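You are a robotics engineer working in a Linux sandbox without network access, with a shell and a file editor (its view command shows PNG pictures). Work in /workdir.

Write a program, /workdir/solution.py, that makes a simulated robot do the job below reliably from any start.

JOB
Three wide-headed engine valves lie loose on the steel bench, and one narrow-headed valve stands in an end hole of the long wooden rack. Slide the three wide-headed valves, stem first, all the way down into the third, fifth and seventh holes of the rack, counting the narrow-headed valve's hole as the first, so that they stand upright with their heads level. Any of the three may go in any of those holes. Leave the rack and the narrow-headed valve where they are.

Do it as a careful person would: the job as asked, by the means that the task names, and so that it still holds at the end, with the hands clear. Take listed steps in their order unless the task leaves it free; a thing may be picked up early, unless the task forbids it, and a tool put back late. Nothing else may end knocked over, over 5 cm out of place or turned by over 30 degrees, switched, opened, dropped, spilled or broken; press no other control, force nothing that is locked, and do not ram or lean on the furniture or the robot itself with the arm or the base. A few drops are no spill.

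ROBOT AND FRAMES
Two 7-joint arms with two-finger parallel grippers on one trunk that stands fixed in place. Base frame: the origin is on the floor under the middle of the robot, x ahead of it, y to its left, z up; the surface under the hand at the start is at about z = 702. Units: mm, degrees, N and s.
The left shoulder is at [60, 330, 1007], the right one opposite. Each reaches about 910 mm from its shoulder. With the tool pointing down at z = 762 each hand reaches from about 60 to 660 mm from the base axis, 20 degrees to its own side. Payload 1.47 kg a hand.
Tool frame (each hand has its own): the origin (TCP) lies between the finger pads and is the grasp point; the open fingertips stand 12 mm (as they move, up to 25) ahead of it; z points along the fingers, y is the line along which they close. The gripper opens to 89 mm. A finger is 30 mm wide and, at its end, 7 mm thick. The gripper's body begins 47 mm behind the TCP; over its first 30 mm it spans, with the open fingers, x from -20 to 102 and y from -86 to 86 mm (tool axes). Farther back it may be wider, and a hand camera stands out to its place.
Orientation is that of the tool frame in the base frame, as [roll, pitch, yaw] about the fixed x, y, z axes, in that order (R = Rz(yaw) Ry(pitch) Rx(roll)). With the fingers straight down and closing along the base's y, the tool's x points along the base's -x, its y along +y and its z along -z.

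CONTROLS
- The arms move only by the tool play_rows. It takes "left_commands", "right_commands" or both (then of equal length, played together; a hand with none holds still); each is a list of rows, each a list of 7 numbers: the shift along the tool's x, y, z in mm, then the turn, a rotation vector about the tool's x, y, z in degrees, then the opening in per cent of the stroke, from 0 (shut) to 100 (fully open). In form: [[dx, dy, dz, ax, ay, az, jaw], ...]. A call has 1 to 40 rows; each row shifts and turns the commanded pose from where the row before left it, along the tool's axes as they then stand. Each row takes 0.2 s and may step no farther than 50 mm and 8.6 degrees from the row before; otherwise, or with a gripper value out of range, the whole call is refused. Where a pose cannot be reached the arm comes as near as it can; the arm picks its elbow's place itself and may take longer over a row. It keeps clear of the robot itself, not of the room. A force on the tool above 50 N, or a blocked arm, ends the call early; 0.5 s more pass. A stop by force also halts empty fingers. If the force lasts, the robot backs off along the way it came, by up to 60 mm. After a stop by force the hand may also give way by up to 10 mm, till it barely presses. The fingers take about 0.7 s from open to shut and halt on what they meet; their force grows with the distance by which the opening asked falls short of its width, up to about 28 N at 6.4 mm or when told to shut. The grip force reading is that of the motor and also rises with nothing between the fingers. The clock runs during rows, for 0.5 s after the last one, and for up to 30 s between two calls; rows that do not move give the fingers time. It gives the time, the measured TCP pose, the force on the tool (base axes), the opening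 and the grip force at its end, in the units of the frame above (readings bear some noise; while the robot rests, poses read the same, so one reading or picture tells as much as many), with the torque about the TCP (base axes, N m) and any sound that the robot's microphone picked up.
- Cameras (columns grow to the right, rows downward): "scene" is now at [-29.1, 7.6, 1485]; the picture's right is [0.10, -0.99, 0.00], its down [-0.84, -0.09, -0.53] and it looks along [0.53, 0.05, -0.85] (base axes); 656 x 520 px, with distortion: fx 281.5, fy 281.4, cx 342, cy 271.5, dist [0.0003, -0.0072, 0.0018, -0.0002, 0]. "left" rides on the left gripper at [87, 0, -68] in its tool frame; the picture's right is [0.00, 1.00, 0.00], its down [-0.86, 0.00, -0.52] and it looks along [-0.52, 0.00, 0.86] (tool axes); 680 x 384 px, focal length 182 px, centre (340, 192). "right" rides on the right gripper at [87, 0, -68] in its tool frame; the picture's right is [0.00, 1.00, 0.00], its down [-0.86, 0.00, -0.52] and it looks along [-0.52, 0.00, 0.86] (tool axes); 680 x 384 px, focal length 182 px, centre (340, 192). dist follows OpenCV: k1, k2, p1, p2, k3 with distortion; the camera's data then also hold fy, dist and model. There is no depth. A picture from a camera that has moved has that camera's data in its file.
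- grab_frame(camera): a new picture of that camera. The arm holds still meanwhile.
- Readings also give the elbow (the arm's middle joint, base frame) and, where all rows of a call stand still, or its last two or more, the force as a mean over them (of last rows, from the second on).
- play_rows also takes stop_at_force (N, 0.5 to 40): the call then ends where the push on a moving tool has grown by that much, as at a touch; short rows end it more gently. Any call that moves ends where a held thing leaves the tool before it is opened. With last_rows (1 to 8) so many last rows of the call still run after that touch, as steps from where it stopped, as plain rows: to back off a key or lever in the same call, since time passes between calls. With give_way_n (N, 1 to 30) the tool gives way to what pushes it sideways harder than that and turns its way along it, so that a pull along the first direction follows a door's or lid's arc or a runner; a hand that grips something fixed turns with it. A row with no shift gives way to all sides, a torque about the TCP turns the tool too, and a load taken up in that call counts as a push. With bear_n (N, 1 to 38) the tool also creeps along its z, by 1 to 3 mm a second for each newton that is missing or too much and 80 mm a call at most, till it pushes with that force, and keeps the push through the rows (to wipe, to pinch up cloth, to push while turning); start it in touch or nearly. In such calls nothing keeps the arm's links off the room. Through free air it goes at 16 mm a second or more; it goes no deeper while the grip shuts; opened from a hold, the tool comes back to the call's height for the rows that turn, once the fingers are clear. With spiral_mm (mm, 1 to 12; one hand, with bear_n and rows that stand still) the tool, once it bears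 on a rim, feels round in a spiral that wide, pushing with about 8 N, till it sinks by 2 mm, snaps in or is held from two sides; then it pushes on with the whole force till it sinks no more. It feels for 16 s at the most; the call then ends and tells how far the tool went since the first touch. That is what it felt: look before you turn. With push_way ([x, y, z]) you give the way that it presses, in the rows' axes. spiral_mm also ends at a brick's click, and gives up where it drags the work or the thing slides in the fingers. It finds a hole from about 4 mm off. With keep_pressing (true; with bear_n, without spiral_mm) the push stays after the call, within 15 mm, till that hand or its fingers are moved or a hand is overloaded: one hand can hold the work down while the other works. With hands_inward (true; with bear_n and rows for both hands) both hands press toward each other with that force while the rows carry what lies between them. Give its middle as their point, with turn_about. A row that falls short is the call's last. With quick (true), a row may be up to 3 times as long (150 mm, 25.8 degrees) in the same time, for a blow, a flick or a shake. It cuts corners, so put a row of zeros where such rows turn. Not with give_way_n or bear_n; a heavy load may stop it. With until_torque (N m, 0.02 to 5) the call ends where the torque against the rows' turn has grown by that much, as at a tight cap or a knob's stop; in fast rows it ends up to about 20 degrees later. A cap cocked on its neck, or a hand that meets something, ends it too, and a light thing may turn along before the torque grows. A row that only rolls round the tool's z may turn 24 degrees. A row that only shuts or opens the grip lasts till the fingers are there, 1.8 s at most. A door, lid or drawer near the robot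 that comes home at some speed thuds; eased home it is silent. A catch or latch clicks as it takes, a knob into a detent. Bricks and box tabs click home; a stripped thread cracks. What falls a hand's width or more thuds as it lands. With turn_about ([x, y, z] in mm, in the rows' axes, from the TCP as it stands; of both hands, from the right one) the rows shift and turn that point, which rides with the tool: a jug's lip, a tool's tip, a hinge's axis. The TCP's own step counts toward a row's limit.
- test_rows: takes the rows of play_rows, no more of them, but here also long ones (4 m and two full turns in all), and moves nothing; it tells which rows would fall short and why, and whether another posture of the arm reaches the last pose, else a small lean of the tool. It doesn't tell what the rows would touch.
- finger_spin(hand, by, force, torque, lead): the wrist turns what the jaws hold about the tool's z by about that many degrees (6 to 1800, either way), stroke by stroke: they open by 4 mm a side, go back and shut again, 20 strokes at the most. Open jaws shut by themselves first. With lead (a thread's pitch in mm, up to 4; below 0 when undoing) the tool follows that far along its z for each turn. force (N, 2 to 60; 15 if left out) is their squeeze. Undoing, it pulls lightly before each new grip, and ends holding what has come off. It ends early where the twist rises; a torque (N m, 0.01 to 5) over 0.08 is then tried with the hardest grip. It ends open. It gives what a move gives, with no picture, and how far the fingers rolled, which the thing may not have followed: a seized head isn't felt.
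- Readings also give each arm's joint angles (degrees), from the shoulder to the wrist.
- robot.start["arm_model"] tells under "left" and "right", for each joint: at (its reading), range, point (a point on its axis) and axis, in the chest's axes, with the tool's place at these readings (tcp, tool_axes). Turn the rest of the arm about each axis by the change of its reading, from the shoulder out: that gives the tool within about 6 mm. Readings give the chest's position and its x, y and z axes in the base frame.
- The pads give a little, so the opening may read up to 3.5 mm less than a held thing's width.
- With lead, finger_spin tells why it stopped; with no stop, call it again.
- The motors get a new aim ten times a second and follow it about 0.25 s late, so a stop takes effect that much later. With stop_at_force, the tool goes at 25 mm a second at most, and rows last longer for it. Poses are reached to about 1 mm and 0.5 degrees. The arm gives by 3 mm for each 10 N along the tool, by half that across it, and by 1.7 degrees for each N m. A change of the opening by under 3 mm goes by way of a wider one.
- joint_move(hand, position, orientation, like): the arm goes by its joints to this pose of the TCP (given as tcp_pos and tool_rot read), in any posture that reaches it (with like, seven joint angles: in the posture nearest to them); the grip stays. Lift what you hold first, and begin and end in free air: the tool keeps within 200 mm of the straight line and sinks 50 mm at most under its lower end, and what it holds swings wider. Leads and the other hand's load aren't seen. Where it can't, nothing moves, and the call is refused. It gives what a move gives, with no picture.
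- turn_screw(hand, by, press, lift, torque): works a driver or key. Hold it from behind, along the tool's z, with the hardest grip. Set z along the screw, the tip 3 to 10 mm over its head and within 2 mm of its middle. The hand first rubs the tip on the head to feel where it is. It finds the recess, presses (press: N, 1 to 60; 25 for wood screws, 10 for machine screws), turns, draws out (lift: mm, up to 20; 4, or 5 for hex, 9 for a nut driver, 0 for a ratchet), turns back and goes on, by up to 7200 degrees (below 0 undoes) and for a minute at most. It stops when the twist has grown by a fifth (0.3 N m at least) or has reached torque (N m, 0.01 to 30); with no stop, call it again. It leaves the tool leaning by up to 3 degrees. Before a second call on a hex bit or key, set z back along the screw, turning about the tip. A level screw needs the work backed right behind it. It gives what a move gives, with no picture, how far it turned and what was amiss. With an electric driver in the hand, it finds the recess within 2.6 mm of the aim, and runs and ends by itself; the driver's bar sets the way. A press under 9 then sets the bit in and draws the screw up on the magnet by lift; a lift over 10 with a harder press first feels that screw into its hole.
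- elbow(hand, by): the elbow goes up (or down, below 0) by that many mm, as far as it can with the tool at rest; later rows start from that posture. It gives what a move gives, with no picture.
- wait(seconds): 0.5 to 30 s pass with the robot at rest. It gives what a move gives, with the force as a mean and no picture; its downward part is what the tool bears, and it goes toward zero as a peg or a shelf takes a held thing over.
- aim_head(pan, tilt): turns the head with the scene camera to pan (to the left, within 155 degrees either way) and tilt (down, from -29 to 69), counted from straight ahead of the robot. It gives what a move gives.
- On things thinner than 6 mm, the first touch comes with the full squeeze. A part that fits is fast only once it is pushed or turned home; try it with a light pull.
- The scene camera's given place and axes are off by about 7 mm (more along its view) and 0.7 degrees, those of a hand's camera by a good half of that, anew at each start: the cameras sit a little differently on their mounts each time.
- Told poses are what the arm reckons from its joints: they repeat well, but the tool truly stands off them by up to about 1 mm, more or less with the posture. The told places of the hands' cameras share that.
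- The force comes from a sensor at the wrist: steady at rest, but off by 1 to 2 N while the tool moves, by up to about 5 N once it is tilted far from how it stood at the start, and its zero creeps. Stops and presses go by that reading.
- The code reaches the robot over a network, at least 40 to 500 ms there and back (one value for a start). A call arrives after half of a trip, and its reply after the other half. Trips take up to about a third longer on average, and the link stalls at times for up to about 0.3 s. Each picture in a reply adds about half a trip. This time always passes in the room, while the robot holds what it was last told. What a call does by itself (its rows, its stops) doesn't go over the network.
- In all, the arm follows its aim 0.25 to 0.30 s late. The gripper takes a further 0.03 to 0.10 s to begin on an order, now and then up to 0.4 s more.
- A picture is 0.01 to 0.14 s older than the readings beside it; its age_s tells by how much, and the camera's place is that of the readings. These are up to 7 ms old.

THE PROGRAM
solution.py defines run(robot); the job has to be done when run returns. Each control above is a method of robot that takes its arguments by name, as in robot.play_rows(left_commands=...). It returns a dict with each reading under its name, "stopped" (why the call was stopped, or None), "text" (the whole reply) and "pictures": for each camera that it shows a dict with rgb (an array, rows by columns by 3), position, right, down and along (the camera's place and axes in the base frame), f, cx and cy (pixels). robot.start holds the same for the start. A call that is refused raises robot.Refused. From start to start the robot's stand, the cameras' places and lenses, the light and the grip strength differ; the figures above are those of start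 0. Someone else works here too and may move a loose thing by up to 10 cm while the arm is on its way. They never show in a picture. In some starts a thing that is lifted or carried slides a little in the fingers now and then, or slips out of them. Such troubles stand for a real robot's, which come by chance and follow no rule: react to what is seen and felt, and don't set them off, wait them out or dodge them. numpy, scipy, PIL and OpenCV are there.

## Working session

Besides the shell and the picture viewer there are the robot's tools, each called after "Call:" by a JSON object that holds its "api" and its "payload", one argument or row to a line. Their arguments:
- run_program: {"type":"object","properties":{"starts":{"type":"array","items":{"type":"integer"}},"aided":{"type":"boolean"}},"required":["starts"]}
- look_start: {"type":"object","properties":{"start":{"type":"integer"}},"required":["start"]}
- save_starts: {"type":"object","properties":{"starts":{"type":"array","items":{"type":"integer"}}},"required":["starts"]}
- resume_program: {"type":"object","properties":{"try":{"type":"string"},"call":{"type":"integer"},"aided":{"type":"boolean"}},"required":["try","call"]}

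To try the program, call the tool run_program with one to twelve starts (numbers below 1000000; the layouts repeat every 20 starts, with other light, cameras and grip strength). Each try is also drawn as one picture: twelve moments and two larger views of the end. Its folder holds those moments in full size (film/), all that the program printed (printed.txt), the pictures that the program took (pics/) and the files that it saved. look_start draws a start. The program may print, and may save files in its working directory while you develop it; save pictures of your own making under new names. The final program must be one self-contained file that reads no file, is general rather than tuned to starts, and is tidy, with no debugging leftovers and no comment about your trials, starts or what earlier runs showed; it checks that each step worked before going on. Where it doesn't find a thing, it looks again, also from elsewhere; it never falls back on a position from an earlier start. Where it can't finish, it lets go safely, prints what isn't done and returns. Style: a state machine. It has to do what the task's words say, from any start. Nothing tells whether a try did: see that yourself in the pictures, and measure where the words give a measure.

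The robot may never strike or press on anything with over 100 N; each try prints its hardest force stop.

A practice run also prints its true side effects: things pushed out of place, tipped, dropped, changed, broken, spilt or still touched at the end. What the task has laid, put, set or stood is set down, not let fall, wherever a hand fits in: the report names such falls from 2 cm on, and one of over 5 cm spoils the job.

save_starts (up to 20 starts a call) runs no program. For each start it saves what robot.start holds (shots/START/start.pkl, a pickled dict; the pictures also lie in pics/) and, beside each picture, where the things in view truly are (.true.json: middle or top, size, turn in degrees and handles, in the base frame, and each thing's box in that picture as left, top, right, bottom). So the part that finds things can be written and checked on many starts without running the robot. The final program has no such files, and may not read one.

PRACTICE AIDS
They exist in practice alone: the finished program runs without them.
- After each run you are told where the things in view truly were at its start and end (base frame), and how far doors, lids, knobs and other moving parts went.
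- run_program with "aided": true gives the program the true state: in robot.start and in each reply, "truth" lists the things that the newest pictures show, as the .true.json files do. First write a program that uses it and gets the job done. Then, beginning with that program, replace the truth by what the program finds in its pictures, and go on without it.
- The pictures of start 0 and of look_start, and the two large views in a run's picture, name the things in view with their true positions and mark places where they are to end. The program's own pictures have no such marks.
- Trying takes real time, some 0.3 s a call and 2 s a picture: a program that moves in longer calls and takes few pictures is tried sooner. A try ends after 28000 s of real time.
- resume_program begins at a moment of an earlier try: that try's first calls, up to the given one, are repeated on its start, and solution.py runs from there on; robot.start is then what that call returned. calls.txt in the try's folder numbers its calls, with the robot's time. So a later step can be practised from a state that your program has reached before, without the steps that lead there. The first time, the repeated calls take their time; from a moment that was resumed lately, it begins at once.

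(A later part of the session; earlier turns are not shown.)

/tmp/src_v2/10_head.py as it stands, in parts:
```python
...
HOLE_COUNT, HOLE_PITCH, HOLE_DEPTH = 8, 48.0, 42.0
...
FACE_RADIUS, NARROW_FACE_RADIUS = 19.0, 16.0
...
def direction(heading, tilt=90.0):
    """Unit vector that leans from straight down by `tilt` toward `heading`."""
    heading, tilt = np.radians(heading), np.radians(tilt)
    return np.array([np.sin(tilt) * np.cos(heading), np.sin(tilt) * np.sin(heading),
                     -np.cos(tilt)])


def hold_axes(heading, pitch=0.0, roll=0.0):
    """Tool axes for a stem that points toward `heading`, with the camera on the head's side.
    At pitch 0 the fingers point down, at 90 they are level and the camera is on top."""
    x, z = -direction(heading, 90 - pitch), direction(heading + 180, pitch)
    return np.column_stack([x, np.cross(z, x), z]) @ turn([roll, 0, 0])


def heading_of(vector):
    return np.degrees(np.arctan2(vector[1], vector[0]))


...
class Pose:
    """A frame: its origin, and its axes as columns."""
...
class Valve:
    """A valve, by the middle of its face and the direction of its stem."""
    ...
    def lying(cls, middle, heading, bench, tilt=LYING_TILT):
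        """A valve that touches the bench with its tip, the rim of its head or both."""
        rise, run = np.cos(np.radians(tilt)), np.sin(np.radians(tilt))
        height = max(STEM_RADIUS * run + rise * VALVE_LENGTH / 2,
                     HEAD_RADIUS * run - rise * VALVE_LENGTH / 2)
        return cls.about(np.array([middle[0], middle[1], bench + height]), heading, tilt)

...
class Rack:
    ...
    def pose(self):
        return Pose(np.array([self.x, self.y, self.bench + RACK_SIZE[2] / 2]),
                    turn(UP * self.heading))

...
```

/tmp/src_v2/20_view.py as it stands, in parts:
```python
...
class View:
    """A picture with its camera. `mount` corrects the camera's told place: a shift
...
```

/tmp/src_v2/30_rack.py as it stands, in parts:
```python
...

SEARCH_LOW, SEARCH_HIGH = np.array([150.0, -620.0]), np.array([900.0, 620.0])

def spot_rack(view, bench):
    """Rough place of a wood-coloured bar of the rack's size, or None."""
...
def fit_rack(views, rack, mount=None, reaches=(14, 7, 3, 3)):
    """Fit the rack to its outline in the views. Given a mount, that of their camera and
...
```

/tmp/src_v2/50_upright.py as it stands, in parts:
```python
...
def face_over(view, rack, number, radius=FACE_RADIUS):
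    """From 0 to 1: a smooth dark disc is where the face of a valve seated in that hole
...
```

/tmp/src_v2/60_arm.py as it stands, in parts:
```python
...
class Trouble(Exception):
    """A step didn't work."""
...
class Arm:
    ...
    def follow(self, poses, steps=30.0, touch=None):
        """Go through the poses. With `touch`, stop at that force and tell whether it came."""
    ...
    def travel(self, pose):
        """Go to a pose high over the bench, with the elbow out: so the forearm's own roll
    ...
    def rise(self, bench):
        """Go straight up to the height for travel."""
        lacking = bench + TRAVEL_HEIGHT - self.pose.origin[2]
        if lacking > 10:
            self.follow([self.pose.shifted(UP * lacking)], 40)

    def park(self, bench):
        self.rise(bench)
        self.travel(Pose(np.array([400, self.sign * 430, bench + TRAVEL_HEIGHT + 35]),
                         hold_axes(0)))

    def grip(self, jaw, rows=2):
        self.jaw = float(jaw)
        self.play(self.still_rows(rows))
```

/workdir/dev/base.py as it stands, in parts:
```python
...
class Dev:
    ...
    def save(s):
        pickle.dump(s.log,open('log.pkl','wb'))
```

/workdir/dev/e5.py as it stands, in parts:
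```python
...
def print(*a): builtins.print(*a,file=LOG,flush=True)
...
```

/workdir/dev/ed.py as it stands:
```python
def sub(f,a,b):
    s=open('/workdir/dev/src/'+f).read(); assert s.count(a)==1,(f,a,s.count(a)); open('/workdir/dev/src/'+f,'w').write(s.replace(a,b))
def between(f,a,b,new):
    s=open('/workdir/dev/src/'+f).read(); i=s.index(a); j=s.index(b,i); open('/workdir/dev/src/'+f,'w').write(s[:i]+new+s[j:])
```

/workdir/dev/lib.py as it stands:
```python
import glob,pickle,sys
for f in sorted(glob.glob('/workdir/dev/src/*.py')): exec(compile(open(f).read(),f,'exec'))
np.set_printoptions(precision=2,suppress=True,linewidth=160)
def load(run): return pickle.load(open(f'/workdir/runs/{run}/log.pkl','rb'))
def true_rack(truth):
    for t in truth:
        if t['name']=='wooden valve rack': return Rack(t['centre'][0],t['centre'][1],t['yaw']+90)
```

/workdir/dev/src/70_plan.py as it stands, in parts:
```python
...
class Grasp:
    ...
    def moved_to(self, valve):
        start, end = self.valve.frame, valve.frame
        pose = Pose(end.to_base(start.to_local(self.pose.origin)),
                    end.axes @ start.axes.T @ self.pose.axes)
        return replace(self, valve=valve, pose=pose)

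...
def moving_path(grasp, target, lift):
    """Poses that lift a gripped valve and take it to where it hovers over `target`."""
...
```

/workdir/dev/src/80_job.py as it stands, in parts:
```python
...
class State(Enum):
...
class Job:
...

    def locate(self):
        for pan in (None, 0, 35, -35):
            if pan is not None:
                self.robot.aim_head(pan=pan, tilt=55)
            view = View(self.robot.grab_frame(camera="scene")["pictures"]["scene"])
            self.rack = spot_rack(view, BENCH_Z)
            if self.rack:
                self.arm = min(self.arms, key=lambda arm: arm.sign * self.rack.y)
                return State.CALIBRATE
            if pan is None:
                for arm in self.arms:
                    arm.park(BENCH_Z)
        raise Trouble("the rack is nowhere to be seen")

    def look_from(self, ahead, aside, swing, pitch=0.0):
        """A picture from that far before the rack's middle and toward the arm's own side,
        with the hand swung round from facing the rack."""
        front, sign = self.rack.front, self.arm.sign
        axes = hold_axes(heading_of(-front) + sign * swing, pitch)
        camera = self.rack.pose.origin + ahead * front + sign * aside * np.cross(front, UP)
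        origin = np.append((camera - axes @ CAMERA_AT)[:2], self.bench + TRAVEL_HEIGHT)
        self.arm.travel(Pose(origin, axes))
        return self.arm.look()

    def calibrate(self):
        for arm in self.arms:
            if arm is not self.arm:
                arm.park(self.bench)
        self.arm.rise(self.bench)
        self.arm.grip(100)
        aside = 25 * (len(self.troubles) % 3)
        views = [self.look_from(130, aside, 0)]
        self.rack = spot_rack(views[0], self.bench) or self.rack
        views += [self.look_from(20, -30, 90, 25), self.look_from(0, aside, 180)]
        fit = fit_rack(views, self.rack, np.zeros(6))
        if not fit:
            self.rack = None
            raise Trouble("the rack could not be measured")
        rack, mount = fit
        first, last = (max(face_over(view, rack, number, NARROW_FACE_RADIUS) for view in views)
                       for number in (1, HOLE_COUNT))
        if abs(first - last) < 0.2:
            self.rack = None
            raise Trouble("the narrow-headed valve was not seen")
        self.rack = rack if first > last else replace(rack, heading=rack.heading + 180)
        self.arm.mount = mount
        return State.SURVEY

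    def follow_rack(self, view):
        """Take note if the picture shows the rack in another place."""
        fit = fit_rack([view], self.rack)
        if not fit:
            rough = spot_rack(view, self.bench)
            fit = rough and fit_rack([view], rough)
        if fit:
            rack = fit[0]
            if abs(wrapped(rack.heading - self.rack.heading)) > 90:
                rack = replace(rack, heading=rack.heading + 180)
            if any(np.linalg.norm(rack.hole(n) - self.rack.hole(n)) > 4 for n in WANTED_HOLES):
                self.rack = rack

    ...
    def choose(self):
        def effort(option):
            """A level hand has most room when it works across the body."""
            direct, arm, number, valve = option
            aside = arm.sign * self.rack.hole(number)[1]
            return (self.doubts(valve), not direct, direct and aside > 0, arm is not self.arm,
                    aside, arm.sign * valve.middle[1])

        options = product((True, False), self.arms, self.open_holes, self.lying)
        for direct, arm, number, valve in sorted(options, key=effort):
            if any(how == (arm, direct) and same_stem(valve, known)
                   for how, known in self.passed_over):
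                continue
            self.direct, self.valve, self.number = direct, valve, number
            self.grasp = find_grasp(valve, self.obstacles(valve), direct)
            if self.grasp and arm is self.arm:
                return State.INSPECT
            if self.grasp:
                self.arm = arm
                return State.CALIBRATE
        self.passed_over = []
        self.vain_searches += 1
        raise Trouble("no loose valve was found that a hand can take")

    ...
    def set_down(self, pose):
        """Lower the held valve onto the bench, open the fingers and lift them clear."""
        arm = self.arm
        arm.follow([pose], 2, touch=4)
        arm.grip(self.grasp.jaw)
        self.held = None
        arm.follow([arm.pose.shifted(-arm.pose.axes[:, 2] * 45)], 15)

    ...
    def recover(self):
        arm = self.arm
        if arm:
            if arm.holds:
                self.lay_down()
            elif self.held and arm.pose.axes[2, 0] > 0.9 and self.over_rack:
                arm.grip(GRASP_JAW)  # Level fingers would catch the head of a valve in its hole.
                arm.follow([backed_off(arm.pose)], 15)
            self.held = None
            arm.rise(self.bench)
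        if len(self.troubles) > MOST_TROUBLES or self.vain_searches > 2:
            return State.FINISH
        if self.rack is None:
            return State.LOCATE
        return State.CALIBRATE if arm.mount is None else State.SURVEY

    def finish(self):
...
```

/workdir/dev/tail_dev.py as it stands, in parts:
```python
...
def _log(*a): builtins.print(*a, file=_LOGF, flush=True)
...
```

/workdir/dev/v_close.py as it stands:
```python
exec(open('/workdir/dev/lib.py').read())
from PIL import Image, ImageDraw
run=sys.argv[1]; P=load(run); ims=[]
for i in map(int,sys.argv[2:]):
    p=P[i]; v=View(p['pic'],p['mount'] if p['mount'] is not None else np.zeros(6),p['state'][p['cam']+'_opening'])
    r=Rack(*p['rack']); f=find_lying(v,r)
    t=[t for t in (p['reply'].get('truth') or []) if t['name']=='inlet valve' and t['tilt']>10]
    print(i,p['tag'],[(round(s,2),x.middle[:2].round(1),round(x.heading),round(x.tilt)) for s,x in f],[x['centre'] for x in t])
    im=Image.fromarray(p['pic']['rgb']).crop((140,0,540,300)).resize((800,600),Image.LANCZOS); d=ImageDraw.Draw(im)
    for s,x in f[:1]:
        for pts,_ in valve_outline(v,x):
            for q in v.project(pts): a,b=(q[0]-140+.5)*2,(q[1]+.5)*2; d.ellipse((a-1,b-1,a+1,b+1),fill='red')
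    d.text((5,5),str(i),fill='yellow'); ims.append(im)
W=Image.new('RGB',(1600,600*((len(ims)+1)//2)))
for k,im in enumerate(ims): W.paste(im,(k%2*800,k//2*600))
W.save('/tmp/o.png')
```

```bash
cd /workdir && head -12 runs/017_start6/calls.txt; tail -5 runs/017_start6/calls.txt; grep -B1 -A2 -h REFUSED runs/0{10,11,12,16}*/log.txt | cut -c1-150 | head -70
```

```text
1 0.1 s grab_frame
2 4.9 s joint_move
3 5.9 s play_rows
4 7.1 s play_rows
5 9.1 s joint_move
6 10.1 s play_rows
7 10.3 s grab_frame
8 12.7 s joint_move
9 13.7 s play_rows
10 13.9 s grab_frame
11 17.5 s joint_move
12 18.4 s play_rows
362 701.3 s play_rows
363 702.5 s play_rows
364 703.7 s joint_move
365 704.7 s play_rows
366 705.9 s play_rows
230 recover>SURVEY p29-28 cpu0 
   REFUSED joint_move it found no way there; nothing moved
261 survey>CHOOSE p29-33 cpu10 filled [] lying [355.4 -53.6]h2 [355.   66.8]h1
269 inspect>GRASP p34-34 cpu2 [353.1 -54.5] h2 t83 direct roll 0 jaw 36.0 hole 7 true [354.0, -53.0, 714.0] t83
--
475 recover>SURVEY p56-55 cpu0 
   REFUSED joint_move it found no way there; nothing moved
507 survey>CHOOSE p56-60 cpu11 filled [] lying [358.1 -53.2]h1 [356.1  66.2]h3
515 inspect>GRASP p61-61 cpu2 [356.8 -53.9] h0 t83 direct roll 0 jaw 36.0 hole 7 true [358.0, -53.0, 714.0] t83
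--
661 recover>SURVEY p79-78 cpu0 
   REFUSED joint_move it found no way there; nothing moved
694 survey>CHOOSE p79-83 cpu12 filled [] lying [338.2 -54.1]h146 [355.4  66.3]h1
704 inspect>GRASP p84-84 cpu2 [337.9 -51.6] h146 t83 direct roll 0 jaw 36.0 hole 7 true [337.0, -50.0, 714.0] t83
--
722 recover>SURVEY p86-85 cpu0 
   REFUSED joint_move it found no way there; nothing moved
756 survey>CHOOSE p86-90 cpu13 filled [] lying [355.6  66.3]h3 [ 252.2 -217.9]h88
767 inspect TROUBLE the valve is no longer where it was seen pics 91-91
770 recover>SURVEY p92-91 cpu0 
   REFUSED joint_move it found no way there; nothing moved
803 survey>CHOOSE p92-96 cpu11 filled [] lying [356.2  66.2]h2 [ 256.3 -215.1]h86
813 inspect TROUBLE the valve is no longer where it was seen pics 97-97
817 recover>SURVEY p98-97 cpu0 
   REFUSED joint_move it found no way there; nothing moved
849 survey>CHOOSE p98-102 cpu12 filled [] lying [355.6  66.3]h2 [ 257.4 -218.3]h83
860 inspect TROUBLE the valve is no longer where it was seen pics 103-103
863 recover>SURVEY p104-103 cpu0 
   REFUSED joint_move it found no way there; nothing moved
897 survey>CHOOSE p104-108 cpu12 filled [] lying [355.1  66. ]h2 [ 255.2 -214.2]h86
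907 inspect TROUBLE the valve is no longer where it was seen pics 109-109
910 recover>SURVEY p110-109 cpu0 
   REFUSED joint_move it found no way there; nothing moved
943 survey>CHOOSE p110-114 cpu12 filled [] lying [355.5  67. ]h2
   test: left hand would fall short: row 23 (row 23: the arm would meet the robot's body; short by 29.0 mm and 0.0 degr
--
1102 survey>CHOOSE p127-131 cpu11 filled [] lying [360.   69.9]h1 [ 260.5 -212. ]h87 [478.  225.9]h-92
   REFUSED joint_move it found no way there; nothing moved
1106 inspect>CHOOSE p132-131 cpu0 [478.  225.9] h-92 t83 direct roll 0 jaw 36.0 hole 3 true [358.0, 69.0, 714.0] t83
1113 inspect>GRASP p132-132 cpu2 [357.8  70.6] h1 t83 direct roll 0 jaw 36.0 hole 3 true [358.0, 69.0, 714.0] t83
--
1316 survey>CHOOSE p154-159 cpu14 filled [] lying [ 257.1 -212.6]h88 [479.  224.6]h-89
   REFUSED joint_move it found no way there; nothing moved
1319 inspect>CHOOSE p160-159 cpu0 [479.  224.6] h-89 t83 direct roll 0 jaw 36.0 hole 3 true [274.0, 134.0, 714.0] t83
1329 inspect TROUBLE the valve is no longer where it was seen pics 160-160
--
251 recover>SURVEY p25-24 cpu0 
   REFUSED joint_move it found no way there; nothing moved
286 survey>CHOOSE p25-29 cpu14 filled [] lying [356.   68.7]h3 [357.2 -51. ]h2
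296 inspect>GRASP p30-30 cpu1 [357.3 -53.4] h1 t83 direct roll 0 jaw 36.0 hole 7 true [358.0, -53.0, 714.0] t83
--
381 survey>CHOOSE p36-39 cpu13 filled [] lying [355.1  69.1]h3 [385.7 -76.2]h-173 [ 201.1 -641.8]h-171
   REFUSED joint_move it found no way there; nothing moved
385 inspect>CHOOSE p40-39 cpu0 [ 201.1 -641.8] h-171 t83 direct roll 0 jaw 36.0 hole 7 true [393.0, -76.0, 738.0] t60
392 inspect TROUBLE the valve is no longer where it was seen pics 40-40
396 recover>SURVEY p41-40 cpu0 
   REFUSED joint_move it found no way there; nothing moved
432 survey>CHOOSE p41-45 cpu15 filled [] lying [355.1  69.1]h2 [385.8 -77.3]h-174
445 inspect TROUBLE the valve is no longer where it was seen pics 46-46
--
1356 inspect>CHOOSE p150-151 cpu4 [336.1  59.8] h-150 t83 direct roll -22 jaw 20 hole 7 true [336.0, 58.0, 714.0] t83
   REFUSED joint_move it found no way there; nothing moved
1359 inspect>CHOOSE p152-151 cpu0 [385.7 -76.2] h-169 t83 INDIRECT roll -40 jaw 19 hole 7 true [393.0, -76.0, 738.0] t60
1370 inspect TROUBLE the valve is no longer where it was seen pics 152-152
--
1421 recover>SURVEY p158-157 cpu0 
   REFUSED joint_move it found no way there; nothing moved
1460 survey>CHOOSE p158-162 cpu19 filled [] lying [335.9  60.8]h-150 [386.2 -77.1]h-173
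1474 inspect TROUBLE the valve is no longer where it was seen pics 163-163
--
```

View /workdir/runs/017_start6/film.png

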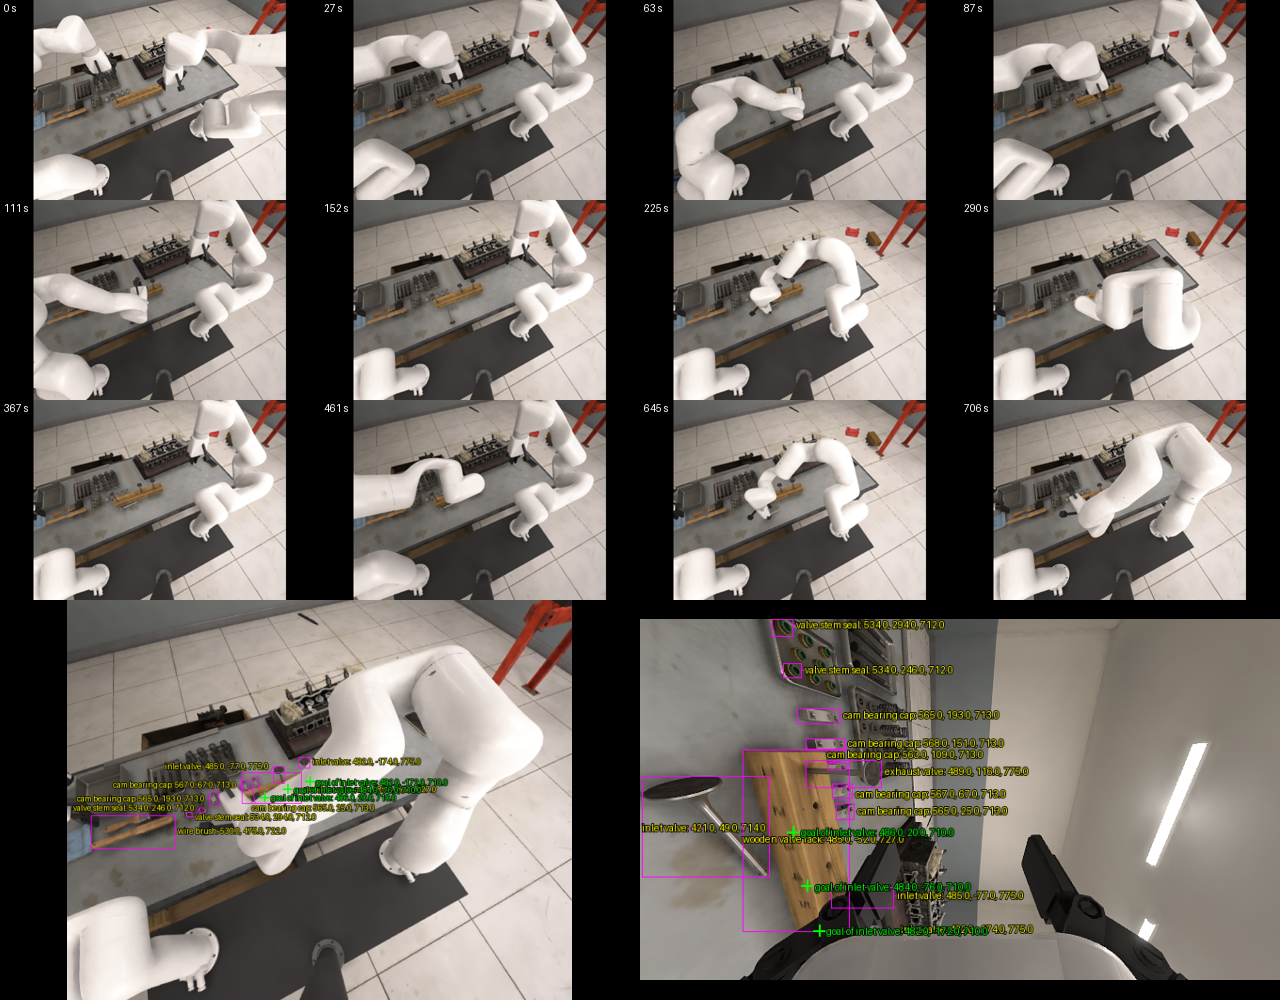

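```bash
cd /workdir/dev && python3 - <<'E'
exec(open('/workdir/dev/lib.py').read())
from PIL import Image
P=load('017_start6'); v=View(P[0]['pic']); print(spot_rack(v,702)); Image.fromarray(P[0]['pic']['rgb']).save('/tmp/o.png')
E
```

```text
Rack(x=np.float64(185.0), y=np.float64(275.0), heading=90, bench=702)
```

View /tmp/o.png

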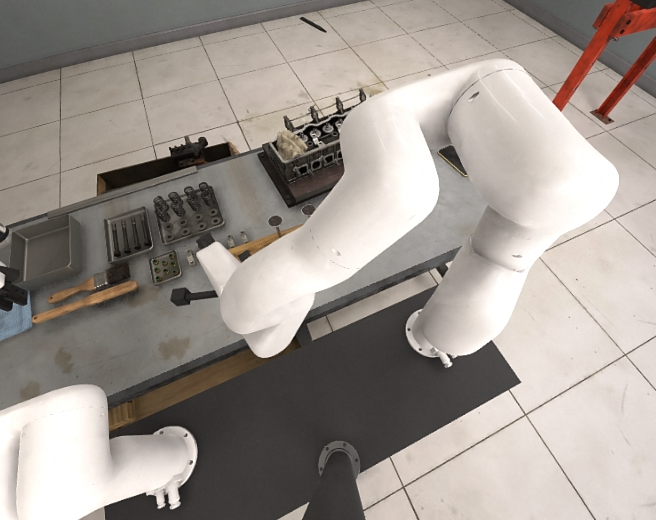

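```bash
cd /workdir/dev && python3 - <<'E'
exec(open('/workdir/dev/ed.py').read())
sub('30_rack.py','np.array([150.0, -620.0])','np.array([270.0, -620.0])')
between('80_job.py','    def locate(self):','    def look_from(','''    def locate(self):
        for arm in self.arms:
            arm.park(self.bench)
        for pan in np.roll((0, 30, -30), len(self.troubles)).tolist():
            self.robot.aim_head(pan=pan, tilt=55)
            view = View(self.robot.grab_frame(camera="scene")["pictures"]["scene"])
            rack = spot_rack(view, self.bench)
            if rack:
                self.rack = rack
                self.arm = min(self.arms, key=lambda arm: arm.sign * rack.y)
                self.arm.mount = None
                return State.CALIBRATE
        raise Trouble("the rack is nowhere to be seen")

''')
between('80_job.py','    def calibrate(self):','    def follow_rack(','''    def calibrate(self):
        self.arm.grip(100)
        aside = 25 * (len(self.troubles) % 3)
        views = [self.look_from(130, aside, 0)]
        self.rack = spot_rack(views[0], self.bench) or self.rack
        views += [self.look_from(20, -30, 90, 25), self.look_from(0, aside, 180)]
        fit = fit_rack(views, self.rack, np.zeros(6))
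        if not fit:
            raise Trouble("the rack could not be measured")
        rack, mount = fit
        first, last = (max(face_over(view, rack, number, NARROW_FACE_RADIUS) for view in views)
                       for number in (1, HOLE_COUNT))
        if abs(first - last) < 0.2:
            raise Trouble("the narrow-headed valve was not seen")
        self.rack = rack if first > last else replace(rack, heading=rack.heading + 180)
        self.arm.mount = mount
        return State.SURVEY

''')
sub('80_job.py','''            if self.grasp:
                self.arm = arm
                return State.CALIBRATE
''','''            if self.grasp:
                self.arm.park(self.bench)
                self.arm = arm
                return State.CALIBRATE if arm.mount is None else State.INSPECT
''')
sub('80_job.py','''        if self.rack is None:
            return State.LOCATE
        return State.CALIBRATE if arm.mount is None else State.SURVEY
''','''        return State.SURVEY if arm and arm.mount is not None else State.LOCATE
''')
E
cat > x_push.py <<'E'

# ---- stress: lay the valve against the rack's face
import random
_rng = random.Random()
_n = [0]
_plain = Job.turn_upright
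def _turn(self):
    arm, rack = self.arm, self.rack
    if _n[0] >= N_PUSH or _n[0] > 2 * len(self.filled) + 1: return _plain(self)
    _n[0] += 1
    along = direction(rack.heading); beside = (self.valve.middle - rack.pose.origin) @ along
    h = heading_of(-rack.front) + arm.sign * _rng.choice((84, 88, 90, 80))
    target = Valve.lying(rack.pose.origin + 88 * rack.front + (beside + _rng.uniform(-15, 15)) * along, h, rack.bench)
    path = moving_path(self.grasp, target, 10)
    arm.follow(path); self.set_down(self.grasp.moved_to(target).pose); arm.rise(self.bench)
    arm.grip(0)
    axes = hold_axes(heading_of(-rack.front), -20)
    def at(d, z): 
        p = target.at(_s); p = p + rack.front * (d - (p - rack.pose.origin) @ rack.front); p[2] = rack.bench + z
        return Pose(p - axes[:, 2] * 25, axes)
    _s = _rng.uniform(35, 55)
    arm.travel(at(125, 245)); arm.follow([at(125, 8)])
    arm.follow([at(80, 8), at(64, 8)], [3, 2], touch=2)
    arm.follow([at(100, 12), at(100, 60)], 10)
    _log('   INDUCED push')
    raise Trouble('induced')
Job.turn_upright = _turn
N_PUSH = 6
MOST_TROUBLES = 20
E
./build.sh dev x_push.py
```

```text
1605 ../solution.py
```

Call:
{"api": "run_program", "payload": {
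  "starts": [3],
  "aided": true
}}

```text
start 3: the program ran to its end; ended at 1605 s after 795 calls; force stops 0; side effects: none; picture: runs/018_start3/film.png
truly, at the start (base frame, mm): inlet valve middle [354.0, 67.0, 714.0], turned -64.0 degrees; rack hole 3 top [480.0, 20.0, 710.0], turned 180.0 degrees; inlet valve middle [354.0, -53.0, 714.0], turned -64.0 degrees; rack hole 5 top [480.0, -76.0, 710.0], turned 180.0 degrees; inlet valve middle [354.0, -173.0, 714.0], turned -64.0 degrees; rack hole 7 top [480.0, -172.0, 710.0], turned 180.0 degrees; exhaust valve middle [480.0, 116.0, 775.0], turned 180.0 degrees; cam bearing cap middle [563.0, 109.0, 713.0], turned 179.0 degrees; cam bearing cap middle [567.0, 67.0, 713.0], turned 179.0 degrees; cam bearing cap middle [568.0, 151.0, 713.0], turned -179.0 degrees; cam bearing cap middle [565.0, 25.0, 713.0], turned 180.0 degrees; cam bearing cap middle [565.0, 193.0, 713.0], turned -178.0 degrees; valve stem seal middle [534.0, 246.0, 712.0], turned 180.0 degrees; wooden valve rack middle [480.0, -52.0, 727.0], turned 180.0 degrees; valve stem seal middle [565.0, 246.0, 712.0], turned 180.0 degrees; spring retainer middle [670.0, 92.0, 710.0], turned 180.0 degrees
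truly, at the end (base frame, mm): inlet valve middle [481.0, 21.0, 775.0], turned 180.0 degrees; inlet valve middle [437.0, -48.0, 714.0], turned -9.0 degrees; rack hole 5 top [482.0, -76.0, 710.0], turned -180.0 degrees; inlet valve middle [358.0, -193.0, 714.0], turned -166.0 degrees; rack hole 7 top [482.0, -172.0, 710.0], turned -180.0 degrees; exhaust valve middle [481.0, 116.0, 775.0], turned -180.0 degrees; cam bearing cap middle [567.0, 67.0, 713.0], turned 179.0 degrees; cam bearing cap middle [565.0, 25.0, 713.0], turned 180.0 degrees; cam bearing cap middle [563.0, 109.0, 713.0], turned 179.0 degrees; cam bearing cap middle [568.0, 151.0, 713.0], turned -179.0 degrees; wooden valve rack middle [482.0, -52.0, 727.0], turned -180.0 degrees; spring retainer middle [670.0, 92.0, 710.0], turned 180.0 degrees; spring retainer middle [668.0, 137.0, 710.0], turned 180.0 degrees; cam bearing cap middle [565.0, 193.0, 713.0], turned -178.0 degrees; spring retainer middle [710.0, 91.0, 710.0], turned 180.0 degrees; wire brush middle [530.0, 475.0, 722.0], turned -90.0 degrees
truly, parts that move: fourth valve guide slides from 0 (shut) to 1 (open) mm: 0 at the start, 0 to 0 on the way, 0 at the end; fifth valve guide slides from 0 (shut) to 1 (open) mm: 0 at the start, 0 to 0 on the way, 0 at the end; third valve guide slides from 0 (shut) to 1 (open) mm: 0 at the start, 0 to 0 on the way, 0 at the end; sixth valve guide slides from 0 (shut) to 1 (open) mm: 0 at the start, 0 to 0 on the way, 0 at the end; second valve guide slides from 0 (shut) to 1 (open) mm: 0 at the start, 0 to 0 on the way, 0 at the end
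Not done: no valve stands in hole 5, 7; induced.
```

```bash
cd /workdir; grep -v "^[0-9]* recover\|REFUSED" runs/018_start3/log.txt | cut -c1-170 | head -130
```

```text
14 locate>CALIBRATE p0-0 cpu0 
26 calibrate>SURVEY p1-3 cpu1 left rack 479.8 -53.8 270.0 701.3 mount [-0.4 -1.4  1.3  0.1 -0.3 -0.5]
29 survey>CHOOSE p4-4 cpu3 filled [] lying [354.7 -54.3]h2 [355.8  65.5]h2 [ 354.6 -175. ]h3
40 inspect>GRASP p5-5 cpu2 [ 351.5 -175.2] h1 t83 direct roll 0 jaw 36.0 hole 7 true [354.0, -173.0, 714.0] t83
49 take>RAISE p6-6 cpu0 face [36.  -0.   3.6] tip [-93.9   0.   20. ] mid [ 351.6 -174.9  716. ] tilt 82.6 true [354.0, -174.0, 714.0] t83
   INDUCED push
76 turn_upright TROUBLE induced pics 7-6
83 survey>CHOOSE p7-7 cpu3 filled [] lying [354.7 -54.7]h2 [355.8  65.8]h2 [ 439.  -172.3]h85t60
95 inspect>GRASP p8-8 cpu2 [351.8 -54.1] h2 t83 direct roll 0 jaw 36.0 hole 7 true [354.0, -53.0, 714.0] t83
104 take>RAISE p9-9 cpu0 face [36.2  0.   3.2] tip [-93.7   0.   19.8] mid [351.7 -54.  716.1] tilt 82.7 true [354.0, -53.0, 714.0] t83
   INDUCED push
132 turn_upright TROUBLE induced pics 10-9
148 survey>CHOOSE p10-11 cpu7 filled [] lying [355.7  65.9]h2 [ 434.2 -189.6]h87 [430.4 -41.6]h74t60
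162 inspect>CHOOSE p12-12 cpu3 [352.3  65.4] h2 t83 direct roll 0 jaw 36.0 hole 7 true [354.0, 67.0, 714.0] t83
165 choose>CALIBRATE p13-12 cpu0 
181 calibrate>SURVEY p13-15 cpu1 right rack 481.3 -50.9 270.5 701.8 mount [-1.1 -2.1  4.8 -0.3  0.  -0.1]
192 survey>CHOOSE p16-17 cpu6 filled [] lying [356.2  67.3]h3 [ 437.5 -186.9]h88 [441.3 -42.5]h83
202 inspect>GRASP p18-18 cpu2 [353.4  69. ] h3 t83 direct roll 0 jaw 36.0 hole 3 true [354.0, 67.0, 714.0] t83
210 take>RAISE p19-19 cpu0 face [35.8  0.   4.5] tip [-94.1   0.   21.1] mid [353.5  69.4 715.7] tilt 82.8 true [354.0, 68.0, 714.0] t83
218 turn_upright>CARRY p20-19 cpu0  J [  44   33   34  142 -122   92  163]
221 carry>ALIGN p20-20 cpu0 face [35.4  1.2  6.5] tip [-94.8   2.1  21.1] mid [480.3  20.6 841.5] tilt 0.1 true [481.0, 21.0, 841.0] t0
222 align>INSERT p21-22 cpu0 face [34.8  1.2  7.1] tip [-95.4   1.9  21.5] mid [479.5  18.6 842.6] tilt 0.2 true [479.0, 19.0, 843.0] t1 mouth [479.6  18.4] off [-1.1 -2.
   stop: stopped in row 28 (right hand): the force on the tool changed by as much as was asked; the [469.2, 18.1, 807.2] [0.0, 0.4, 0.0]
230 insert>RELEASE p23-23 cpu0 face [35.   1.2  6.9] tip [-95.3   3.   20.5] mid [479.8  19.  775.8] tilt 0.6 true [480.0, 20.0, 776.0] t1 J [  31   33   24  140 -144   8
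234 release>RESEAT p24-24 cpu0 true [477.0, 19.0, 776.0] t4
240 reseat>ALIGN p25-24 cpu0 
251 align TROUBLE the tip could not be brought over the hole pics 25-31
281 survey>CHOOSE p32-33 cpu6 filled [] lying [355.9  69.9]h3 [ 436.  -186.3]h89 [439.2 -42.2]h85
291 inspect>GRASP p34-34 cpu2 [353.1  71.5] h2 t83 direct roll 0 jaw 36.0 hole 3 true [353.0, 70.0, 714.0] t83
300 take>RAISE p35-35 cpu0 face [36.3 -0.   3.9] tip [-93.6   0.   20.8] mid [351.8  71.7 716.7] tilt 82.4 true [353.0, 71.0, 714.0] t83
307 turn_upright>CARRY p36-35 cpu0  J [  44   34   34  142 -123   94  163]
310 carry>ALIGN p36-36 cpu0 face [35.5  1.2  7.3] tip [-94.8   2.2  21.1] mid [480.5  20.7 841.9] tilt 0.2 true [481.0, 22.0, 841.0] t1
312 align>INSERT p37-38 cpu0 face [34.9  1.2  7.9] tip [-95.4   1.8  21.2] mid [479.7  18.5 842.5] tilt 0.2 true [480.0, 19.0, 842.0] t1 mouth [479.8  18.5] off [-1.  -2.
   stop: stopped in row 27 (right hand): the force on the tool changed by as much as was asked; the [469.4, 17.8, 807.0] [0.2, 0.6, 0.4]
319 insert>RELEASE p39-39 cpu0 face [35.2  1.2  7.9] tip [-95.    3.3  21.9] mid [479.8  18.9 775.7] tilt 0.4 true [479.0, 20.0, 776.0] t0 J [  30   33   25  141 -144   8
327 release>SURVEY p40-40 cpu0 true [479.0, 21.0, 775.0] t0
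348 survey>CHOOSE p41-43 cpu9 filled [3] lying [435.7 -47.8]h84 [ 437.7 -186. ]h88
367 inspect>GRASP p44-45 cpu7 [438.7 -39.3] h82 t60 INDIRECT roll 40 jaw 19 hole 5 true [437.0, -48.0, 714.0] t83
381 take TROUBLE the fingers did not shut on the stem pics 46-45
397 survey>CHOOSE p46-47 cpu6 filled [3] lying [ 437.9 -186.8]h87 [432.2 -43.1]h70t54
416 inspect TROUBLE the valve is no longer where it was seen pics 48-50
461 survey>CHOOSE p51-56 cpu17 filled [3] lying [437.8 -47.2]h83 [ 437.3 -186.3]h89
471 inspect TROUBLE the valve is no longer where it was seen pics 57-57
517 survey>CHOOSE p58-63 cpu18 filled [3] lying [436.3 -48.2]h84 [ 437.3 -185.9]h88
533 inspect>GRASP p64-65 cpu7 [438.7 -38.9] h81 t54 INDIRECT roll 40 jaw 19 hole 5 true [437.0, -48.0, 714.0] t83
547 take TROUBLE the fingers did not shut on the stem pics 66-65
591 survey>CHOOSE p66-71 cpu18 filled [3] lying [436.8 -47.7]h84 [ 437.2 -186.2]h88
601 inspect TROUBLE the valve is no longer where it was seen pics 72-72
648 survey>CHOOSE p73-78 cpu20 filled [3] lying [436.5 -48. ]h84 [ 437.8 -186.2]h88
660 inspect>GRASP p79-79 cpu3 [ 435.5 -184.2] h88 t83 INDIRECT HEAD roll 15 jaw 36.0 hole 5 true [435.0, -186.0, 714.0] t83
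671 take>MOVE p80-79 cpu0 face [ 0.1 -0.  34.6] tip [-130.9    0.    37.7] mid [ 496.6 -244.8  736.5] tilt 103.6 true [434.0, -184.0, 714.0] t83
   stop: stopped in row 6 (right hand): the force on the tool changed by as much as was asked; the  [347.5, -249.1, 755.8] [0.1, -0.7, 0.9]
684 move_into_open>SURVEY p80-79 cpu0 
725 survey>CHOOSE p80-85 cpu16 filled [3] lying [ 361.2 -193.8]h89 [437.  -48.2]h83
739 inspect>GRASP p86-86 cpu2 [ 360.2 -195.4] h87 t83 direct roll 0 jaw 36.0 hole 7 true [360.0, -193.0, 714.0] t83
747 take>RAISE p87-87 cpu0 face [37.1  0.   3.2] tip [-92.9   0.   19.4] mid [ 360.9 -196.5  717. ] tilt 83.2 true [362.0, -193.0, 714.0] t83
   INDUCED push
774 turn_upright TROUBLE induced pics 88-87
810 survey>CHOOSE p88-92 cpu13 filled [3] lying [437.5 -50.1]h82 [ 436.  -194.8]h83
820 inspect>GRASP p93-93 cpu3 [ 437.1 -192.6] h81 t83 INDIRECT HEAD roll 15 jaw 36.0 hole 7 true [438.0, -192.0, 714.0] t83
832 take>MOVE p94-93 cpu0 face [ 0.7 -0.  34.3] tip [120.2   0.  -19.4] mid [ 364.3 -240.8  732.2] tilt 99.2 true [438.0, -192.0, 714.0] t83
   stop: stopped in row 7 (left hand): the force on the tool changed by as much as was asked; the c [341.5, -247.8, 755.5] [-1.0, -0.6, 1.1]
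844 move_into_open>SURVEY p94-93 cpu0 
878 survey>CHOOSE p94-98 cpu12 filled [3] lying [ 358.7 -195.9]h81 [431.  -41.5]h75t60
892 inspect>CHOOSE p99-99 cpu2 [ 360.7 -195.9] h82 t83 direct roll 0 jaw 36.0 hole 7 true [360.0, -193.0, 714.0] t83
   test: right hand would fall short: row 18, 19, 20, 21, 22, 23, 24, 25, 26, 27, 28 (row 18: the arm would meet the ro
   test: right hand would fall short: row 18, 19, 20, 21, 22, 23, 24, 25, 26, 27, 28 (row 18: the arm would meet the ro
   test: right hand would fall short: row 18, 19, 20, 21, 22, 23, 24, 25, 26, 27, 28 (row 18: the arm would meet the ro
   test: right hand would fall short: row 18, 19, 20, 21, 22, 23, 24, 25, 26, 27, 28 (row 18: the arm would meet the ro
   test: right hand would fall short: row 19, 20, 21, 22, 23, 24, 25, 26, 27, 28 (row 19: the arm would meet the robot'
   test: right hand would fall short: row 19, 20, 21, 22, 23, 24, 25, 26, 27, 28 (row 19: the arm would meet the robot'
   test: right hand would fall short: row 17, 18, 19, 20, 21, 22, 23, 24, 25, 26, 27, 28, 29, 30, 31 (row 17: the arm w
   test: right hand would fall short: row 17, 18, 19, 20, 21, 22, 23, 24, 25, 26, 27, 28, 29, 30, 31 (row 17: joint 5 a
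   test: right hand would fall short: row 18, 19, 20, 21, 22, 23, 24, 25, 26, 27, 28, 29, 30, 31 (row 18: joint 5 at it
   test: right hand would fall short: row 17, 18, 19, 20, 21, 22, 23, 24, 25, 26, 27, 28, 29, 30, 31 (row 17: joint 5 a
   test: right hand would fall short: row 18, 19, 20, 21, 22, 23, 24, 25, 26, 27, 28, 29, 30, 31 (row 18: joint 5 at it
   test: right hand would fall short: row 18, 19, 20, 21, 22, 23, 24, 25, 26, 27, 28, 29, 30, 31 (row 18: the arm would
   test: right hand would fall short: row 19, 20, 21, 22, 23, 24, 25, 26, 27, 28, 29, 30, 31 (row 19: the arm would mee
   test: right hand would fall short: row 18, 19, 20, 21, 22, 23, 24, 25, 26, 27, 28, 29, 30, 31 (row 18: the arm would
   test: right hand would fall short: row 18, 19, 20, 21, 22, 23, 24, 25, 26, 27, 28, 29, 30, 31 (row 18: joint 5 at it
   test: right hand would fall short: row 19, 20, 21, 22, 23, 24, 25, 26, 27, 28, 29, 30, 31 (row 19: the arm would mee
913 inspect>CHOOSE p100-100 cpu3 [ 362.4 -193.6] h81 t83 direct roll 0 jaw 36.0 hole 5 true [360.0, -193.0, 714.0] t83
922 inspect>GRASP p101-101 cpu2 [ 362.1 -193.2] h83 t83 INDIRECT roll 0 jaw 36.0 hole 5 true [360.0, -193.0, 714.0] t83
932 take>MOVE p102-101 cpu0 face [-48.8  -0.    6.6] tip [81.1 -0.  23. ] mid [ 363.4 -193.3  713.6] tilt 82.7 true [363.0, -193.0, 714.0] t83
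943 move_into_open>SURVEY p102-101 cpu0 
982 survey>CHOOSE p102-107 cpu15 filled [3] lying [ 356.7 -191.4]h84 [431.8 -39.5]h76t60
991 inspect>GRASP p108-108 cpu2 [ 357.9 -190.2] h83 t83 INDIRECT roll 0 jaw 36.0 hole 5 true [356.0, -191.0, 714.0] t83
1001 take>MOVE p109-108 cpu0 face [-50.6   0.    6.5] tip [79.3  0.  23.3] mid [ 357.7 -190.2  713.6] tilt 82.7 true [357.0, -191.0, 714.0] t83
1012 move_into_open>SURVEY p109-108 cpu0 
1050 survey>CHOOSE p109-114 cpu16 filled [3] lying [ 358.6 -196.5]h83 [437.  -48.5]h83
1060 inspect>GRASP p115-115 cpu2 [ 358.2 -195.5] h82 t83 INDIRECT roll 0 jaw 36.0 hole 5 true [357.0, -196.0, 714.0] t83
1070 take>MOVE p116-115 cpu0 face [-49.9  -0.    6.6] tip [80.   0.  23.2] mid [ 358.7 -195.5  713.6] tilt 82.7 true [358.0, -196.0, 714.0] t83
   stop: stopped in row 7 (right hand): the force on the tool changed by as much as was asked; the  [356.0, -208.5, 728.8] [-0.3, -0.4, -0.5]
1083 move_into_open>SURVEY p116-115 cpu0 
1122 survey>CHOOSE p116-121 cpu17 filled [3] lying [ 358.2 -195.2]h83 [437.6 -47.9]h83
1132 inspect>GRASP p122-122 cpu2 [ 358.9 -193.3] h82 t83 INDIRECT roll 0 jaw 36.0 hole 5 true [357.0, -194.0, 714.0] t83
1142 take>MOVE p123-122 cpu0 face [-49.7   0.    6.8] tip [80.2  0.  23.6] mid [ 359.3 -193.4  713.6] tilt 82.6 true [359.0, -194.0, 714.0] t83
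   stop: stopped in row 7 (right hand): the force on the tool changed by as much as was asked; the  [356.4, -208.4, 728.8] [-0.2, -0.1, 0.0]
1154 move_into_open>SURVEY p123-122 cpu0 
1193 survey>CHOOSE p123-128 cpu17 filled [3] lying [ 358.6 -194.5]h82 [437.3 -48.2]h84
1203 inspect>GRASP p129-129 cpu2 [ 358.7 -193.6] h82 t83 INDIRECT roll 0 jaw 36.0 hole 5 true [357.0, -194.0, 714.0] t83
1213 take>MOVE p130-129 cpu0 face [-49.8  -0.    5.9] tip [80.2  0.  22.5] mid [ 358.8 -193.7  713.6] tilt 82.6 true [358.0, -194.0, 714.0] t83
1224 move_into_open>SURVEY p130-129 cpu0 
1263 survey>CHOOSE p130-135 cpu16 filled [3] lying [ 359.9 -194.7]h83 [437.  -47.5]h84
1273 inspect>GRASP p136-136 cpu2 [ 359.8 -193.7] h81 t83 INDIRECT roll 0 jaw 36.0 hole 5 true [358.0, -194.0, 714.0] t83
1283 take>MOVE p137-136 cpu0 face [-50.1  -0.    6. ] tip [79.7  0.  23.3] mid [ 360.4 -193.8  713.6] tilt 82.2 true [360.0, -194.0, 714.0] t83
   stop: stopped in row 8 (right hand): the force on the tool changed by as much as was asked; the  [356.2, -208.4, 728.3] [-0.4, -0.2, -0.2]
1296 move_into_open>SURVEY p137-136 cpu0 
1334 survey>CHOOSE p137-142 cpu15 filled [3] lying [ 359.1 -194.4]h81 [437.5 -48.3]h83
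1343 inspect>GRASP p143-143 cpu2 [ 358.8 -193.2] h81 t83 INDIRECT roll 0 jaw 36.0 hole 5 true [357.0, -194.0, 714.0] t83
1352 take>MOVE p144-143 cpu0 face [-50.2  -0.    7. ] tip [79.8  0.  23.4] mid [ 358.7 -193.2  713.6] tilt 82.7 true [358.0, -194.0, 714.0] t83
   stop: stopped in row 7 (right hand): the force on the tool changed by as much as was asked; the  [356.8, -207.3, 728.7] [-0.4, -0.4, 0.2]
1365 move_into_open>SURVEY p144-143 cpu0 
1404 survey>CHOOSE p144-149 cpu16 filled [3] lying [ 359.2 -194. ]h81 [436.5 -47.6]h83
1413 inspect>GRASP p150-150 cpu2 [ 359.5 -193.2] h81 t83 INDIRECT roll 0 jaw 36.0 hole 5 true [358.0, -194.0, 714.0] t83
1423 take>MOVE p151-150 cpu0 face [-49.7   0.    6.6] tip [80.3  0.  23.2] mid [ 359.1 -193.   713.6] tilt 82.7 true [359.0, -194.0, 714.0] t83
   stop: stopped in row 7 (right hand): the force on the tool changed by as much as was asked; the  [356.0, -208.4, 728.6] [-0.1, 0.0, -0.2]
1436 move_into_open>SURVEY p151-150 cpu0 
1474 survey>CHOOSE p151-156 cpu14 filled [3] lying [ 359.1 -195. ]h83 [436.4 -49.9]h84
1482 inspect>GRASP p157-157 cpu1 [ 359.3 -193.5] h81 t83 INDIRECT roll 0 jaw 36.0 hole 5 true [357.0, -194.0, 714.0] t83
1492 take>MOVE p158-157 cpu0 face [-49.7  -0.    6. ] tip [80.2 -0.  22.8] mid [ 360.  -193.6  713.6] tilt 82.7 true [359.0, -194.0, 714.0] t83
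1504 move_into_open>SURVEY p158-157 cpu0 
1538 survey>CHOOSE p158-163 cpu11 filled [3] lying [ 359.8 -194.5]h81 [436.7 -48.4]h84
1547 inspect>GRASP p164-164 cpu2 [ 359.9 -193.7] h81 t83 INDIRECT roll 0 jaw 36.0 hole 5 true [358.0, -194.0, 714.0] t83
1557 take>MOVE p165-164 cpu0 face [-48.9   0.    6.4] tip [80.9  0.  24. ] mid [ 359.8 -193.6  713.7] tilt 82.7 true [359.0, -194.0, 714.0] t83
1568 move_into_open>SURVEY p165-164 cpu0 
1604 survey>FINISH p165-170 cpu12 filled [3] lying [ 359.7 -193. ]h80 [436.2 -49.6]h84
```

```bash
cd /workdir/dev && python3 v_close.py 018_start3 44 57 72 79
```

```text
44 inspect [(np.float32(0.82), array([ 437. , -186.2]), 88, 83), (np.float32(0.75), array([436.3, -36.9]), 77, 60)] [[437.0, -48.0, 714.0], [435.0, -186.0, 714.0]]
57 inspect [(np.float32(0.83), array([ 435.7, -173.7]), -89, 83)] [[437.0, -48.0, 714.0], [435.0, -186.0, 714.0]]
72 inspect [(np.float32(0.85), array([ 436.6, -187.7]), 90, 83), (np.float32(0.75), array([718.5,  69.8]), -179, 83), (np.float32(0.72), array([435.1, -37.3]), 78, 54)] [[437.0, -48.0, 714.0], [435.0, -186.0, 714.0]]
79 inspect [(np.float32(0.8), array([ 434.8, -173.4]), -89, 83)] [[437.0, -48.0, 714.0], [435.0, -186.0, 714.0]]
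```

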